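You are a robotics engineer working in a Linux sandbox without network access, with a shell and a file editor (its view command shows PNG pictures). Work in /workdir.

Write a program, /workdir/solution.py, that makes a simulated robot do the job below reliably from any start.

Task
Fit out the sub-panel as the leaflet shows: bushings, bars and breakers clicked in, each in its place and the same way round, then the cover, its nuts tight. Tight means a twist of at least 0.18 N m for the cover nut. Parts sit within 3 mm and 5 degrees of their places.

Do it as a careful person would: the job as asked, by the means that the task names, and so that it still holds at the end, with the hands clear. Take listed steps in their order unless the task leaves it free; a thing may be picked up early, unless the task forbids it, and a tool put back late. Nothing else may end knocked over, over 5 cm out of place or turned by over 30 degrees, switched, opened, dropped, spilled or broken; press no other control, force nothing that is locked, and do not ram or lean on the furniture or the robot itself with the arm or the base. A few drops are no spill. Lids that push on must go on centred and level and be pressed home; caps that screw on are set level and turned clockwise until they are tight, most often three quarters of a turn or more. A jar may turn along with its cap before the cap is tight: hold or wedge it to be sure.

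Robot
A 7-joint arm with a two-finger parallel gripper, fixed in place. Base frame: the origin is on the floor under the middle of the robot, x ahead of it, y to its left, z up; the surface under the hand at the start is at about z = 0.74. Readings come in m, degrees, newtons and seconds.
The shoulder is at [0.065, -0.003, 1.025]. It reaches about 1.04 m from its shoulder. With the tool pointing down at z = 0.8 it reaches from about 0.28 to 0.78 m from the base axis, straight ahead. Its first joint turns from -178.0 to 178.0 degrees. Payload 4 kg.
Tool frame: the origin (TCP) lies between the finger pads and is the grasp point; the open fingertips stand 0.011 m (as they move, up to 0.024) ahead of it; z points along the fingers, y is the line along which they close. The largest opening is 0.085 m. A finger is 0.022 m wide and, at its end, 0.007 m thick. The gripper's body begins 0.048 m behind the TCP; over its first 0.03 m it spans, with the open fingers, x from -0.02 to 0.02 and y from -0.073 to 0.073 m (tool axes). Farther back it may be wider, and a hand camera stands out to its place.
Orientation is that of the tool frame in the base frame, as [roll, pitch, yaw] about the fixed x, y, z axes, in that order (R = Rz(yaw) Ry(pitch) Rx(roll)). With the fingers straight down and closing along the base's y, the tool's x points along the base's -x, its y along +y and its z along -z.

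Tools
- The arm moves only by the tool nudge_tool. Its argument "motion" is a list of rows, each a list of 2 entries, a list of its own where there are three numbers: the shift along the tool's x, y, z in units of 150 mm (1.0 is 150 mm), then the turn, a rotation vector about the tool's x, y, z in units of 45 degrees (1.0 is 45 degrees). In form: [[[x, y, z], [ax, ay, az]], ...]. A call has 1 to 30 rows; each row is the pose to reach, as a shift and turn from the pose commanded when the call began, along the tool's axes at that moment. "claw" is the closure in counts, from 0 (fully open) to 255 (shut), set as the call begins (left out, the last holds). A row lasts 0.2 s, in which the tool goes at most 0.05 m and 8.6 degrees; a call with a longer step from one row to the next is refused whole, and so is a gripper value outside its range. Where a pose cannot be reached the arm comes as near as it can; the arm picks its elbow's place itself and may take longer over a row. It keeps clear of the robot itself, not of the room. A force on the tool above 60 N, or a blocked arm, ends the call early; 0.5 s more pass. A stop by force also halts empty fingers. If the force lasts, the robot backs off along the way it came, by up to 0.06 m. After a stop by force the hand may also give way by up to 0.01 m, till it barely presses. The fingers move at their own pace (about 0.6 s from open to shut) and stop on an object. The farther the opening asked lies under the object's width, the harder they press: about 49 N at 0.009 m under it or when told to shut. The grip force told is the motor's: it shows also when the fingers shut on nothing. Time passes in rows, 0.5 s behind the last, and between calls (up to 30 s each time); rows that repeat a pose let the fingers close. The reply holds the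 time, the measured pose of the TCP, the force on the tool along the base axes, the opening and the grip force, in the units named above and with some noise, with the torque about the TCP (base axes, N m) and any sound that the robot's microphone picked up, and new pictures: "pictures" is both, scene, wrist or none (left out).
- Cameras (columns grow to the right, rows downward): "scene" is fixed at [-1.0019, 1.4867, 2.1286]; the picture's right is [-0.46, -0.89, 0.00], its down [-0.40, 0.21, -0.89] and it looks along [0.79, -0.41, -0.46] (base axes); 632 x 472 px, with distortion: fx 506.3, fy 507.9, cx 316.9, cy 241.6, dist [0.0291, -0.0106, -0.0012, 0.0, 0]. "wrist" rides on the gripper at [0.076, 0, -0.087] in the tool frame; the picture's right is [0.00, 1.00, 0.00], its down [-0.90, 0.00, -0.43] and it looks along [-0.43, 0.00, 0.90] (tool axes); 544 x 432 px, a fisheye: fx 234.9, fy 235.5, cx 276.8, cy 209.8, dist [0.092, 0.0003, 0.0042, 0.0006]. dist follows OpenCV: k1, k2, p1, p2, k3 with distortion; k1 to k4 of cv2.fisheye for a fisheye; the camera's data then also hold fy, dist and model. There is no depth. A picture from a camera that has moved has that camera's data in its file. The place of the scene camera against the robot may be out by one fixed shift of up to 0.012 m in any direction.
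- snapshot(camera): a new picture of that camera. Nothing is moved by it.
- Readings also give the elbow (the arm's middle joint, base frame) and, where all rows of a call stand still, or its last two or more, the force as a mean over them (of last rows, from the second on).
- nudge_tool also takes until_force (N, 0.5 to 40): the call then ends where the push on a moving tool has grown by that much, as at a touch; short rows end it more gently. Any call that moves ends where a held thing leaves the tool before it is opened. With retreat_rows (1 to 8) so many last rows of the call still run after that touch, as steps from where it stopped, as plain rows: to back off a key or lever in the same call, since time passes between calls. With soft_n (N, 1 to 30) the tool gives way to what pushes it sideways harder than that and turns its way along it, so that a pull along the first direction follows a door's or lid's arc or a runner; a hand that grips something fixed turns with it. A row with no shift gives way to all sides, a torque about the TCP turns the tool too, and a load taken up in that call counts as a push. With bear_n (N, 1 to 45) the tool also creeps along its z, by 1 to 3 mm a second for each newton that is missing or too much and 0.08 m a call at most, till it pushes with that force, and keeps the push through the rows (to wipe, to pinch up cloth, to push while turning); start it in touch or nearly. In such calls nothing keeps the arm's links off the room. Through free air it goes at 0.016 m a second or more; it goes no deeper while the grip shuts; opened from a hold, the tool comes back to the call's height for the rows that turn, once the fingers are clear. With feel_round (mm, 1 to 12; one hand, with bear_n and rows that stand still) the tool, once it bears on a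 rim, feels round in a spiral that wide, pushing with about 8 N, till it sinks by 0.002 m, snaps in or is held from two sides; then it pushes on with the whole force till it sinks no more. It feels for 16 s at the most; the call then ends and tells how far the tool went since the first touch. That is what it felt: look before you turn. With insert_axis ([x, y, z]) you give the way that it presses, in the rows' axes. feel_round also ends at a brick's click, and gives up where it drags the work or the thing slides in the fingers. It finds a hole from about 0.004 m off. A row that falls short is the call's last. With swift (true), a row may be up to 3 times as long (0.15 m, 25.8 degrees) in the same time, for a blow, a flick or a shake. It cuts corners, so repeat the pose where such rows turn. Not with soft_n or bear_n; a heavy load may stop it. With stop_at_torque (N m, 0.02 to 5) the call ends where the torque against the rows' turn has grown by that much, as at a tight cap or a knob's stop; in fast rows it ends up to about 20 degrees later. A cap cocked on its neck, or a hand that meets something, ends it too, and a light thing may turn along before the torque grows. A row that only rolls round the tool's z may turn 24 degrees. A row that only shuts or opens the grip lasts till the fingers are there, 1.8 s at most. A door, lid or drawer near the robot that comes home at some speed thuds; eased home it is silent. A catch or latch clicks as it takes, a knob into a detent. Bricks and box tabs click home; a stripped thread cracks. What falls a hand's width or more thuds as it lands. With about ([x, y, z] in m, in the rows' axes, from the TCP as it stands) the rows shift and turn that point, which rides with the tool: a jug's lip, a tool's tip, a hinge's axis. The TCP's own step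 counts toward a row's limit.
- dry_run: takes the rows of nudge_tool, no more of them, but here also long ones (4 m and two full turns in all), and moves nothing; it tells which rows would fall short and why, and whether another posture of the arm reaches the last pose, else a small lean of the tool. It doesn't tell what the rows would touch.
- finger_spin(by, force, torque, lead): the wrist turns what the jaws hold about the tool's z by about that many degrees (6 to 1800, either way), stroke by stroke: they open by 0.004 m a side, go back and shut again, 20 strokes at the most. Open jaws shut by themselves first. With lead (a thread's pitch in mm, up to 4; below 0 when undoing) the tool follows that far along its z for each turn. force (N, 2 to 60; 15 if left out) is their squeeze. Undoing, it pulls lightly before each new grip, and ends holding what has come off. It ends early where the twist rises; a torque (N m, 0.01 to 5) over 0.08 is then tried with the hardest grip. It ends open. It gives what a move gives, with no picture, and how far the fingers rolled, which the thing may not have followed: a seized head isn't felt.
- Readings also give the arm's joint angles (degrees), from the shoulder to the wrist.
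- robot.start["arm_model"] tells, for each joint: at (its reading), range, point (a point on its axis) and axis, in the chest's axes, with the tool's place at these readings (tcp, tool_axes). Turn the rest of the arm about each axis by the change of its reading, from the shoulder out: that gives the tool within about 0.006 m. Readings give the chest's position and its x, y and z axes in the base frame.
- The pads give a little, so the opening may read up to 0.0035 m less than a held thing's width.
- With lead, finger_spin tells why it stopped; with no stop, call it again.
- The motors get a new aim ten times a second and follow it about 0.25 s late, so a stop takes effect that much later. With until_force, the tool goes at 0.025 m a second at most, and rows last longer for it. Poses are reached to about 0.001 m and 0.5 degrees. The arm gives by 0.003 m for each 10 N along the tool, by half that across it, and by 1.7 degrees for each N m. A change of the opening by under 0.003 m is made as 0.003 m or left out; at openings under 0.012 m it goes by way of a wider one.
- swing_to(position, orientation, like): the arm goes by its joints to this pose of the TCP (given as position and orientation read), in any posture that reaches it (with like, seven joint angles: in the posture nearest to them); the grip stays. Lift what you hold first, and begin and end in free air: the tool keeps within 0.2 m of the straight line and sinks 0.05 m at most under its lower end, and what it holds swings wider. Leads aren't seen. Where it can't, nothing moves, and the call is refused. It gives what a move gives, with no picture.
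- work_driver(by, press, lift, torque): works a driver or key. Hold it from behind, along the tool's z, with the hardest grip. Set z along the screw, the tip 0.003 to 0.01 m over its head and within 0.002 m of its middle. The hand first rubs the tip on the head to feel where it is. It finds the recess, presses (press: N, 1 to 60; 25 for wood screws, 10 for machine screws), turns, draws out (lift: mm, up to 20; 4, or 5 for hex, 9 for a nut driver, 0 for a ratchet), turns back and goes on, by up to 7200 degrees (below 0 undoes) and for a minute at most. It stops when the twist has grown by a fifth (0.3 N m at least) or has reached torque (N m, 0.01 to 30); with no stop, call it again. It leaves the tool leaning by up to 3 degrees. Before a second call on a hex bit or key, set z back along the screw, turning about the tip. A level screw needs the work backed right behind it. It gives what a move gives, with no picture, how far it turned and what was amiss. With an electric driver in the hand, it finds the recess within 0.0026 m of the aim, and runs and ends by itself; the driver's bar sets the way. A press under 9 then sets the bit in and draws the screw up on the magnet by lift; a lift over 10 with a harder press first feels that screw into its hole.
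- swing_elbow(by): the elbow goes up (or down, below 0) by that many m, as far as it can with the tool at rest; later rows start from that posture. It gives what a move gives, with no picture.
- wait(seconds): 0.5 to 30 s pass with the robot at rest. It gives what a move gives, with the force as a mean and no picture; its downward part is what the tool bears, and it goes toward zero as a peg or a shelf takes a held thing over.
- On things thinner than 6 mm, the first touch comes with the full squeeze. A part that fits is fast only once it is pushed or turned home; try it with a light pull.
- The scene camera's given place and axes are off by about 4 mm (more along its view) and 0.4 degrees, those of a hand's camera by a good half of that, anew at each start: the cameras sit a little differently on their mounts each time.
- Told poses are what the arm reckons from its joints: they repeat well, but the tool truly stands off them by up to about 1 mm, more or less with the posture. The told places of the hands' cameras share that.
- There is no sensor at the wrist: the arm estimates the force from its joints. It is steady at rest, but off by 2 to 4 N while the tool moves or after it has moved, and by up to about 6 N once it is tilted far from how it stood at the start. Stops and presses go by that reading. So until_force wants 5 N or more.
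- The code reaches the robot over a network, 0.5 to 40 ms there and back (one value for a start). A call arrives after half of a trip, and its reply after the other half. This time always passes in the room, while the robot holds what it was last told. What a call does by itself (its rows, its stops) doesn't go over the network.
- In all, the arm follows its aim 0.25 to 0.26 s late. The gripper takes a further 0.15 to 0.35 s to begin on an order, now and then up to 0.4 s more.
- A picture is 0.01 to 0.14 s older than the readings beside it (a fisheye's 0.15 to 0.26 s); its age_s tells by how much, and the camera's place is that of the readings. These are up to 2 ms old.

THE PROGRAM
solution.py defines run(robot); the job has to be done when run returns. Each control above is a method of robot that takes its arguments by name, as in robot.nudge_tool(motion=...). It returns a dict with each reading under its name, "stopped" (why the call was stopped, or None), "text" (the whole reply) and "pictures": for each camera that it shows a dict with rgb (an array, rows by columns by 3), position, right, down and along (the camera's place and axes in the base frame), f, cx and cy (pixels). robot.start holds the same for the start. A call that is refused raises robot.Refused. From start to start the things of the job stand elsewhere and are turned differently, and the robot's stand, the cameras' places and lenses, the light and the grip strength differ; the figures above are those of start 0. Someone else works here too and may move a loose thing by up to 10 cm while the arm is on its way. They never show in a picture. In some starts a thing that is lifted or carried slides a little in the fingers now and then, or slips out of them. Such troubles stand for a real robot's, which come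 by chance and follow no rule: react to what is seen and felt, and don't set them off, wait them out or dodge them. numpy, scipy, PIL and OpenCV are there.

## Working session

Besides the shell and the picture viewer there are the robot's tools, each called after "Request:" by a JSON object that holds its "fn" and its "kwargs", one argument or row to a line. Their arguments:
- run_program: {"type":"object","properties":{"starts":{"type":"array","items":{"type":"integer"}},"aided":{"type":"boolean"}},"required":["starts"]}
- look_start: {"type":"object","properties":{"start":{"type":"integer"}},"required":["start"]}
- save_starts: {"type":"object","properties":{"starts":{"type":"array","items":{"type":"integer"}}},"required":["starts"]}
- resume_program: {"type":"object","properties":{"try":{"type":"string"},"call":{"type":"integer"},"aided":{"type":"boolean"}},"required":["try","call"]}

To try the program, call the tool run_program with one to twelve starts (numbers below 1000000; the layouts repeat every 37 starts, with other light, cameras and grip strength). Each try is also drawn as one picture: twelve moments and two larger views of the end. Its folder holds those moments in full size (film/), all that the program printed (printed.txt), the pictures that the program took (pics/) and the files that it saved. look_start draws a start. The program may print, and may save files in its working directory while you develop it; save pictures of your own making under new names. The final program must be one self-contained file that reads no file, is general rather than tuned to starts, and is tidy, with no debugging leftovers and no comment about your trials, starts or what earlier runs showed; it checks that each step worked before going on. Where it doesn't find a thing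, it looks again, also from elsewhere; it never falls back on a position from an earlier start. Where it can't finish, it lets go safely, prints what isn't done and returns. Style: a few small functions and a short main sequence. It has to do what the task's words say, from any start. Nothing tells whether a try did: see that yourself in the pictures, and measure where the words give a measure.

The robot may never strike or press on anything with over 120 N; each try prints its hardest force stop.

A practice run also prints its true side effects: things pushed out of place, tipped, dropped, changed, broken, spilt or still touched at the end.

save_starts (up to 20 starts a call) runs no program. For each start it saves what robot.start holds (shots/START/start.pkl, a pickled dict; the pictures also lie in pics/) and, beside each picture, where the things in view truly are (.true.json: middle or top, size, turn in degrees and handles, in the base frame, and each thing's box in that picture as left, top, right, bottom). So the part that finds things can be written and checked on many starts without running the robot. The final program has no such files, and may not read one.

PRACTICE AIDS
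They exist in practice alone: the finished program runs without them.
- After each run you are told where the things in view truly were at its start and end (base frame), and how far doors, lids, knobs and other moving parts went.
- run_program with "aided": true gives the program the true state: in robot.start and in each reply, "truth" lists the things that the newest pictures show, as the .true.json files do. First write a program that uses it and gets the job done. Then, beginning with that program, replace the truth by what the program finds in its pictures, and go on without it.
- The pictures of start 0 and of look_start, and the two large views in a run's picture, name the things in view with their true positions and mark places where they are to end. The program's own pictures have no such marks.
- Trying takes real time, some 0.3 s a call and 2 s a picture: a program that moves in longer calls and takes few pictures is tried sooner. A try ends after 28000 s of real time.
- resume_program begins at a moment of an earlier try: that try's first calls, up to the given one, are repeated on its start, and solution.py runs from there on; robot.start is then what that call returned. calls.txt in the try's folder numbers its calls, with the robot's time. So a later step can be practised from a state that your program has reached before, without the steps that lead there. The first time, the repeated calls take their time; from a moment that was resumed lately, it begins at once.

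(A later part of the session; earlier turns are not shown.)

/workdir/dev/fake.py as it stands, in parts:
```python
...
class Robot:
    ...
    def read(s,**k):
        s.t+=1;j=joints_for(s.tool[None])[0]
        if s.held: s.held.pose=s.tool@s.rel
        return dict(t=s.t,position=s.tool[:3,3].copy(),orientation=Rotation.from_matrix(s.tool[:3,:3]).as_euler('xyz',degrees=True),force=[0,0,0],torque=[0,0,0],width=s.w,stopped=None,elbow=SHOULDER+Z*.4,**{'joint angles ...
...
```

```bash
cd /workdir && cat src/e_arm.py && cat src/z_job.py && cat build.sh final.sh
```

```text
# ---------------------------------------------------------------- arm and hand

UPPER_ARM, FOREARM, HAND = 0.4208, 0.3143, 0.3095
FULL_REACH = 0.722
OPEN = 0.085
DOWN = turn(Y, 180)
CAMERA = shift(0.076, 0, -0.087) @ turn(Y, -25.5) @ turn(Z, 90)


def wrist_of(tools):
    return tools[..., :3, 3] - HAND * tools[..., :3, 2] - SHOULDER


def joints_for(tools):
    """Joint angles for many tool poses, with the elbow up."""
    wrist = wrist_of(tools)
    span = norm(wrist)
    elbow = np.arccos(np.clip((span ** 2 - UPPER_ARM ** 2 - FOREARM ** 2) / (2 * UPPER_ARM * FOREARM), -1, 1))
    swing = np.arctan2(wrist[:, 1], wrist[:, 0])
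    lift = np.arccos(wrist[:, 2] / span) - np.arctan2(FOREARM * np.sin(elbow), UPPER_ARM + FOREARM * np.cos(elbow))
    hand = Rotation.from_euler("ZY", np.c_[swing, lift + elbow]).inv().as_matrix() @ tools[:, :3, :3] * (-1, -1, 1)
    return np.degrees(np.c_[swing, lift, 0 * lift, elbow, -np.arctan2(hand[:, 1, 2], hand[:, 0, 2]),
                            np.arccos(np.clip(hand[:, 2, 2], -1, 1)), -np.arctan2(hand[:, 2, 1], -hand[:, 2, 0])])


def tool_for(joints):
    swing, lift, _, elbow, roll, bend, spin = joints
    return (shift(*SHOULDER) @ turn(Z, swing) @ turn(Y, lift) @ shift(z=UPPER_ARM) @ turn(Y, elbow) @ shift(z=FOREARM)
            @ turn(Z, -roll) @ turn(Y, bend) @ shift(z=HAND) @ turn(Z, 180 - spin))


def reachable(tools):
    swing, _, _, elbow, roll, bend, spin = joints_for(tools).T
    return ((norm(wrist_of(tools)) < FULL_REACH) & (abs(swing) < 150) & (elbow < 138) & (abs(roll) < 110)
            & (bend > 14) & (bend < 112) & (abs(spin) < 152))


def tip_depth(opening):
    """How far the fingertips stand ahead of the tool's origin."""
    return np.sqrt(0.0575 ** 2 - (opening / 2 - 0.0057) ** 2) - 0.0332


def hand_blocks(opening):
    """The corners of convex blocks that enclose pads, fingers, palm, camera and wrist, in the tool frame."""
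    half, tip = opening / 2, tip_depth(opening)
    rings = [(0.011, half, half + 0.0075, tip), (0.011, half, half + 0.009, tip - 0.018),
             (0.0135, half, half + 0.016, tip - 0.0375), (0.0195, half, half + 0.031, tip - 0.045),
             (0.0195, 0.005, 0.062 + half * 0.3, -0.068), (0.0195, 0.005, 0.062 + half * 0.3, -0.095)]
    rings = [lattice((-x, x), (inner, outer), [z]) for x, inner, outer, z in rings]
    blocks = [np.vstack(pair) * (1, side, 1) for pair in itertools.pairwise(rings) for side in (-1, 1)]
    return blocks + [lattice((-0.032, 0.032), (-0.042, 0.042), (-0.063, -0.14)),
                     lattice((0.03, 0.095), (-0.025, 0.025), (-0.08, -0.13)),
                     lattice((-0.045, 0.045), (-0.045, 0.045), (-0.125, -0.36))]


def between(start, end, step=0.045, angle=8.0):
    """Poses on the straight way from one pose to another, without the first."""
    distance, degrees = gap(start, end)
    shares = spread(0, 1, 1 / max(distance / step, degrees / angle, 1))[1:]
    rotation = rotation_of(inverse(start) @ end)
    return [shift(*(s * (end - start)[:3, 3])) @ start @ turn(rotation, s) for s in shares]


def by_joints(start, end):
    """Poses on the way that the joints take from one pose to another, without the first."""
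    first, last = joints_for(np.array([start, end]))
    for count in itertools.count(1):
        poses = [tool_for(first + (last - first) * k / count) for k in range(count + 1)]
        if all(d < 0.04 and a < 7.5 for d, a in itertools.starmap(gap, itertools.pairwise(poses))):
            return poses[1:]


def within_reach(tool):
    """The pose, drawn toward the robot and set more upright as far as it has to be."""
    for _ in range(12):
        wrist = wrist_of(tool)
        excess = norm(wrist[:2]) - np.sqrt(FULL_REACH ** 2 - wrist[2] ** 2)
        tool = shift(*(-max(excess, 0) * unit(wrist[:2]))) @ tool
        too_bent = joints_for(tool[None])[0, 5] - 114
        if too_bent < 0.2:
            break
        tool = tool @ turn(unit(np.cross(tool[2, :3], Z)), min(too_bent, 8) / 2)
    return tool


class Arm:
    """The robot with its last reading, what it has heard, and an estimate of the pose that it was last told to take."""

    def __init__(self, robot):
        self.robot, self.reading, self.sounds = robot, robot.start, ""
        self.aim, self.trust = self.pose, 0
        self.calls = 0  #dbg

    @property
    def pose(self):
        pose = shift(*self.reading["position"])
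        pose[:3, :3] = Rotation.from_euler("xyz", self.reading["orientation"], degrees=True).as_matrix()
        return pose

    @property
    def opening(self):
        return self.reading["width"]

    @property
    def force(self):
        return np.array(self.reading.get("mean force", self.reading["force"]))

    def call(self, control, **arguments):
        try:
            self.reading = control(**arguments)
        except self.robot.Refused as refusal:
            raise Trouble(f"a call was refused ({refusal})") from None
        self.sounds += str(self.reading.get("heard", ""))
        self.calls += 1  #dbg
        if self.reading.get("heard") or self.reading["stopped"]: note("    !", self.calls, self.reading.get("heard", ""), (self.reading["stopped"] or "")[:70], self.reading["force"])  #dbg

    def send(self, poses, free=True, **options):
        """One call. Each move in free air ends with a small random miss, so many of them tell the aim better than one."""
        steps = inverse(self.aim) @ np.array(poses)
        rows = np.stack([steps[:, :3, 3] / 0.15, rotation_of(steps) / 45], 1)
        self.call(self.robot.nudge_tool, motion=rows.tolist(), **options)
        miss = inverse(poses[-1]) @ self.pose
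        if self.reading["stopped"] or "bear_n" in options or (free and norm(miss[:3, 3]) > 0.0025):
            self.aim, self.trust = self.pose, 0
        elif abs(rows).max() > 1e-6:
            self.trust = min(self.trust + free, 5)
            self.aim = poses[-1] @ twist(np.r_[miss[:3, 3], rotation_of(miss)] * free / max(self.trust, 1))
        if "left the tool" in (self.reading["stopped"] or ""):
            raise Trouble("a part slipped out of the fingers")

    def stay(self, rows=1, **options):
        self.send([self.aim] * rows, free=False, **options)

    def follow(self, poses, step=0.045, **options):
        """Go through poses in free air."""
        poses = [pose for pair in itertools.pairwise([self.aim] + poses) for pose in between(*pair, step)]
        for first in range(0, len(poses), 28):
            stretch = poses[first:first + 28]
            self.send(between(self.aim, stretch[0]) + stretch[1:], **options)
            if not self.reading["stopped"] and 0.004 < gap(self.pose, stretch[-1])[0] < 0.03:
                self.send(between(self.aim, stretch[-1]), **options)
            distance, degrees = gap(self.pose, stretch[-1])
            if self.reading["stopped"] or distance > 0.006 or degrees > 3:
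                note("    short", round(distance, 4), round(degrees, 1), self.reading["joint angles"], joints_for(stretch[-1][None]).round())  #dbg
                raise Trouble(self.reading["stopped"]) if self.reading["stopped"] else FellShort("the arm fell short")

    def sink(self, goal, up=Z):
        """Come down from above the goal, stopping at a touch; gives the way that is left."""
        for _ in range(3):
            height = max((self.aim - goal)[:3, 3] @ up, 0.001)
            way = [within_reach(shift(*(z * up)) @ goal) for z in spread(0, height, max(0.005, height / 25))[-2::-1]]
            self.send(between(self.aim, way[0]) + way[1:], until_force=9)
            left = (self.pose - goal)[:3, 3] @ up
            if not self.reading["stopped"] or left < 0.002 or left > height - 0.002:
                break
        return left

    def align(self, pose, points):
        """Nudge the hand until these points of its frame stand right above where that pose puts them."""
        for tries in range(14):
            if norm(carry(self.pose - pose, points)[:, :2]).max() < 0.00025 + 0.00004 * tries:
                break
            self.follow([shift(z=0.0005 * (tries % 2)) @ pose])

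    def bear(self, newtons, rows, **options):
        """Push straight down with that force."""
        self.stay(rows, bear_n=newtons, insert_axis=(-self.aim[2, :3]).tolist(), **options)

    def swing(self, pose):
        """Go to a pose with the elbow up."""
        self.call(self.robot.swing_to, position=pose[:3, 3].tolist(), like=joints_for(pose[None])[0].tolist(),
                  orientation=Rotation.from_matrix(pose[:3, :3]).as_euler("xyz", degrees=True).tolist())
        self.aim, self.trust = self.pose, 1

    def straighten(self):
        """Bring the elbow back up if it has strayed; gives how far it still stands to one side."""
        if abs(self.reading["joint angles"] - joints_for(self.pose[None])[0]).max() > 20:
            with suppress(Trouble):
                self.call(self.robot.swing_elbow, by=0.3)
                self.aim, self.trust = self.pose, 1
        return abs((self.reading["elbow"] - SHOULDER) @ unit(np.cross(Z, wrist_of(self.pose))))

    def grip(self, opening):
        self.stay(claw=int(np.clip(255 * (1 - opening / OPEN), 0, 255)))


# ---------------------------------------------------------------- the job

# The leaflet's steps: what goes where, in millimetres in the can's frame, and what makes it fast.
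STEPS = (
    [("bushing", (x, SOCKET_Y, 12), press_home) for x in SOCKET_X]
    + [("ground bar", (HOLDER_X, HOLDER_Y, 30), press_home), ("neutral bar", (-HOLDER_X, HOLDER_Y, 30), press_home)]
    + [("double breaker", (SLOT_X[:2].mean(), 0, 12), press_home)]
    + [(f"{kind} breaker", (x, 0, 12), press_home)
       for kind, x in zip(("lighting", "arc fault", "outlet", "lighting", "outlet", "arc fault"), SLOT_X[2:])]
    + [("cover", (0, 0, 70), check_cover)]
    + [("nut", (x, y, 72), tighten) for x, y in STUDS])


def clear_around(work, thing):
    """Move the nearest neighbour of a thing out of the way; true if there was one that could be moved."""
    for other in sorted(work.loose(), key=lambda other: norm(other.centre - thing.centre)):
        near = norm(other.centre - thing.centre) < 0.12 and work.in_can(other) == work.in_can(thing)
        if near and other is not thing and other.kind != "cover" and other in work.things and (other := work.inspect(other)):
            terrain = work.terrain(other)
            terrain.reserved = thing.centre
            move = Move(other, None, terrain)
            note(" park", other.kind, move.cost)  #dbg
            if np.isfinite(move.cost) and take(work, other, move):
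                put_down(work, move.put @ inverse(move.grasp))
                return True
    return False


def rescue(work, thing):
    """Get a thing out of a tight spot: with whatever grasp there is room for, or else by dragging."""
    pinch = Pinch(thing, work.terrain(thing))
    note(" pinch", pinch.cost, getattr(pinch, "width", 0))  #dbg
    if not np.isfinite(pinch.cost):
        drag(work, thing)
    elif take(work, thing, pinch):
        set_aside(work)


def uncover(work, kind):
    """Move away what may hide a part where it was last seen, and have the search begin anew."""
    del work.leads[kind]
    if kind in work.last_seen:
        clear_around(work, work.last_seen[kind])
        work.lose(work.last_seen[kind])


def bring(work, kind, seat):
    """Bring a part one move nearer to its seat."""
    thing = work.find(kind)
    if not thing:
        uncover(work, kind)
        raise Trouble(f"no {kind} was found")
    thing = work.inspect(thing)
    if not thing:
        return
    can = on_bench(work.can.pose)
    move = Move(thing, can @ seat, work.terrain(thing))
    note(" move", kind, "call", work.arm.calls, "t", work.arm.reading["t"], "cost", move.cost, move.last, "w", move.width * 1000, "tilt", 180 - lean(move.take), 180 - lean(move.put), move.play * 1000, move.put[:3, 3] * 1000)  #dbg
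    if not np.isfinite(move.cost):
        if not clear_around(work, thing):
            rescue(work, thing)
    elif not take(work, thing, move):
        if gap(thing.pose, can @ seat)[0] > 0.008:
            raise Trouble(f"the {kind} is stuck")
        work.seat(thing, seat, kind != "nut")
    elif move.last:
        insert(work, inverse(can) @ move.put @ inverse(move.grasp))
    else:
        put_down(work, move.put @ inverse(move.grasp))


def advance(work, kind, place, fasten):
    """Do the next thing that a step needs; true once its part is fast in its seat."""
    seat = shift(*np.divide(place, 1000))
    thing = next((thing for thing, other in work.fitted.items() if gap(other, seat)[0] < 0.001), None)
    if not thing:
        bring(work, kind, seat)
    elif not thing.fast:
        fasten(work, thing)
        thing.fast = True
    return bool(thing)


def recover(work, trouble=None, again=False):
    """After a mishap: stop pushing, set down what the hand still holds, and lift the hand clear.

    If that has failed before, the part is set down right where it is.
    """
    arm = work.arm
    arm.stay(4)
    if arm.force[2] > 8:
        ease(arm)
    if work.held and arm.opening < work.width - 0.005:
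        note("  lost", work.held.kind, arm.pose[:3, 3] * 1000)  #dbg
        work.held.pose = arm.pose @ inverse(work.grasp)
        work.lose(work.held)
        work.held = None
    if work.held and again:
        arm.sink(shift(z=BENCH_Z - arm.aim[2, 3]) @ arm.aim)
        work.held.flat = False
        let_go(work)
    if not work.held:
        arm.grip(max(arm.opening + 0.008, 0.02))
    if isinstance(trouble, FellShort):
        work.stand_back()
    work.rise()
    if isinstance(trouble, CanMoved):
        work.find_can()
    if work.held:
        set_aside(work)


def persist(work, tries, action, *arguments):
    """Repeat an action till it is done, recovering from mishaps on the way."""
    trouble, again, work.troubles = None, False, []
    for _ in range(tries):
        try:
            if trouble:
                recover(work, trouble, again)
                trouble = None
            if action(work, *arguments):
                return
        except MISHAPS as error:
            note(f"TROUBLE call {work.arm.calls}: {error}", "" if isinstance(error, Trouble) else __import__("traceback").format_exc())  #dbg
            print(f"Mishap: {error}.")
            trouble, again = error, trouble is not None
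            work.troubles.append(str(error))
            if work.troubles.count(str(error)) > 6:
                break
    raise trouble or Trouble("too many moves were needed")


def withdraw(work):
    """Empty the hand and take it well clear of the work."""
    for again in (False, True, True):
        with suppress(*MISHAPS):
            recover(work, again=again)
            return work.arm.follow([within_reach(shift(z=0.08) @ work.arm.aim)])


def run(robot):
    work, left = Workplace(robot), list(STEPS)
    try:
        if "RESUME" in globals(): left = resume(work)  #dbg
        if "RESUME" in globals(): work.survey, Workplace.survey = None, lambda work: True  #dbg
        persist(work, 3, Workplace.survey)
        while left:
            if "QUICK" in globals() and len(left) == 4: left = [max(left, key=lambda s: norm(carry(work.can.pose, np.divide([s[1]], 1000))[0, :2]))]  #dbg
            keep(work, STEPS.index(left[0]))  #dbg
            persist(work, 50, advance, *left[0])
            left.pop(0)
        print("All parts are fitted and the nuts are tight.")
        note("DONE call", work.arm.calls, "t", work.arm.reading["t"])  #dbg
    except MISHAPS as trouble:
        print(f"Stopped: {trouble}. Not done: {', '.join(kind for kind, _, _ in left)}.")
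    withdraw(work)
def keep(work, step):  #dbg
    import pickle  #dbg
    note("STEP", step, "call", work.arm.calls, "t", work.arm.reading["t"])  #dbg
    pickle.dump((View.mount, [(t.kind, t.pose, work.fitted.get(t)) for t in work.things], work.bench, work.arm.calls), open(f"state{step}.pkl", "wb"))  #dbg
def resume(work):  #dbg
    import pickle  #dbg
    View.mount, things, work.bench, work.arm.calls = pickle.load(open(RESUME[0], "rb"))  #dbg
    work.things = [Thing(k, p) for k, p, _ in things]  #dbg
    work.can = work.things[0]  #dbg
    work.fitted = {t: s for t, (_, _, s) in zip(work.things, things) if s is not None}  #dbg
    for t in work.fitted: t.fast = True  #dbg
    for t in work.things: t.ratings = {k: [0.03 * (k == t.kind), 0] for k in TWINS}  #dbg
    return STEPS[RESUME[1]:]  #dbg
#!/bin/sh
# build.sh [extra.py]: concatenate the sources into solution.py (extra replaces the job)
cd /workdir
cat src/[a-y]_*.py > lib.py
if [ -n "$1" ]; then cat lib.py "$@" > solution.py; else cat lib.py src/z_*.py > solution.py; fi
#!/bin/sh
# final.sh: the clean build, without the debugging lines
cd /workdir
cat src/[a-z]_*.py | grep -v '#dbg' > solution.py
```

```bash
cd /workdir && for n in 026 027 028 029 030 031 032 033; do f=$(ls -t runs/${n}_*/printed.txt 2>/dev/null); [ -n "$f" ] && echo "$n tries=$(echo "$f" | wc -l) first=$(date -u -r $(echo "$f" | tail -1) +%H:%M) last=$(date -u -r $(echo "$f" | head -1) +%H:%M)"; done; echo; for d in runs/033_*; do echo "$d: $(tail -1 $d/printed.txt | cut -c1-60)"; done; echo; grep -nE "#dbg|\bopen\(|pickle|np\.load|imread|truth|note\(" solution.py | head; python3 -c "import ast;ast.parse(open('solution.py').read());print('parses')"; cmp solution.py tmp/solution_033.py && echo "same as tested"
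```

```text
026 tries=1 first=00:25 last=00:25
027 tries=1 first=01:34 last=01:34
028 tries=12 first=03:20 last=04:29
029 tries=1 first=06:24 last=06:24
030 tries=12 first=10:23 last=10:45
031 tries=1 first=11:18 last=11:18
032 tries=1 first=12:23 last=12:23
033 tries=12 first=12:52 last=14:09

runs/033_start101: All parts are fitted and the nuts are tight.
runs/033_start103: All parts are fitted and the nuts are tight.
runs/033_start106: All parts are fitted and the nuts are tight.
runs/033_start109: All parts are fitted and the nuts are tight.
runs/033_start110: All parts are fitted and the nuts are tight.
runs/033_start111: All parts are fitted and the nuts are tight.
runs/033_start113: All parts are fitted and the nuts are tight.
runs/033_start116: Stopped: the arm fell short. Not done: bushing, bushing, bus
runs/033_start125: All parts are fitted and the nuts are tight.
runs/033_start83: All parts are fitted and the nuts are tight.
runs/033_start86: All parts are fitted and the nuts are tight.
runs/033_start95: All parts are fitted and the nuts are tight.

parses
same as tested
```

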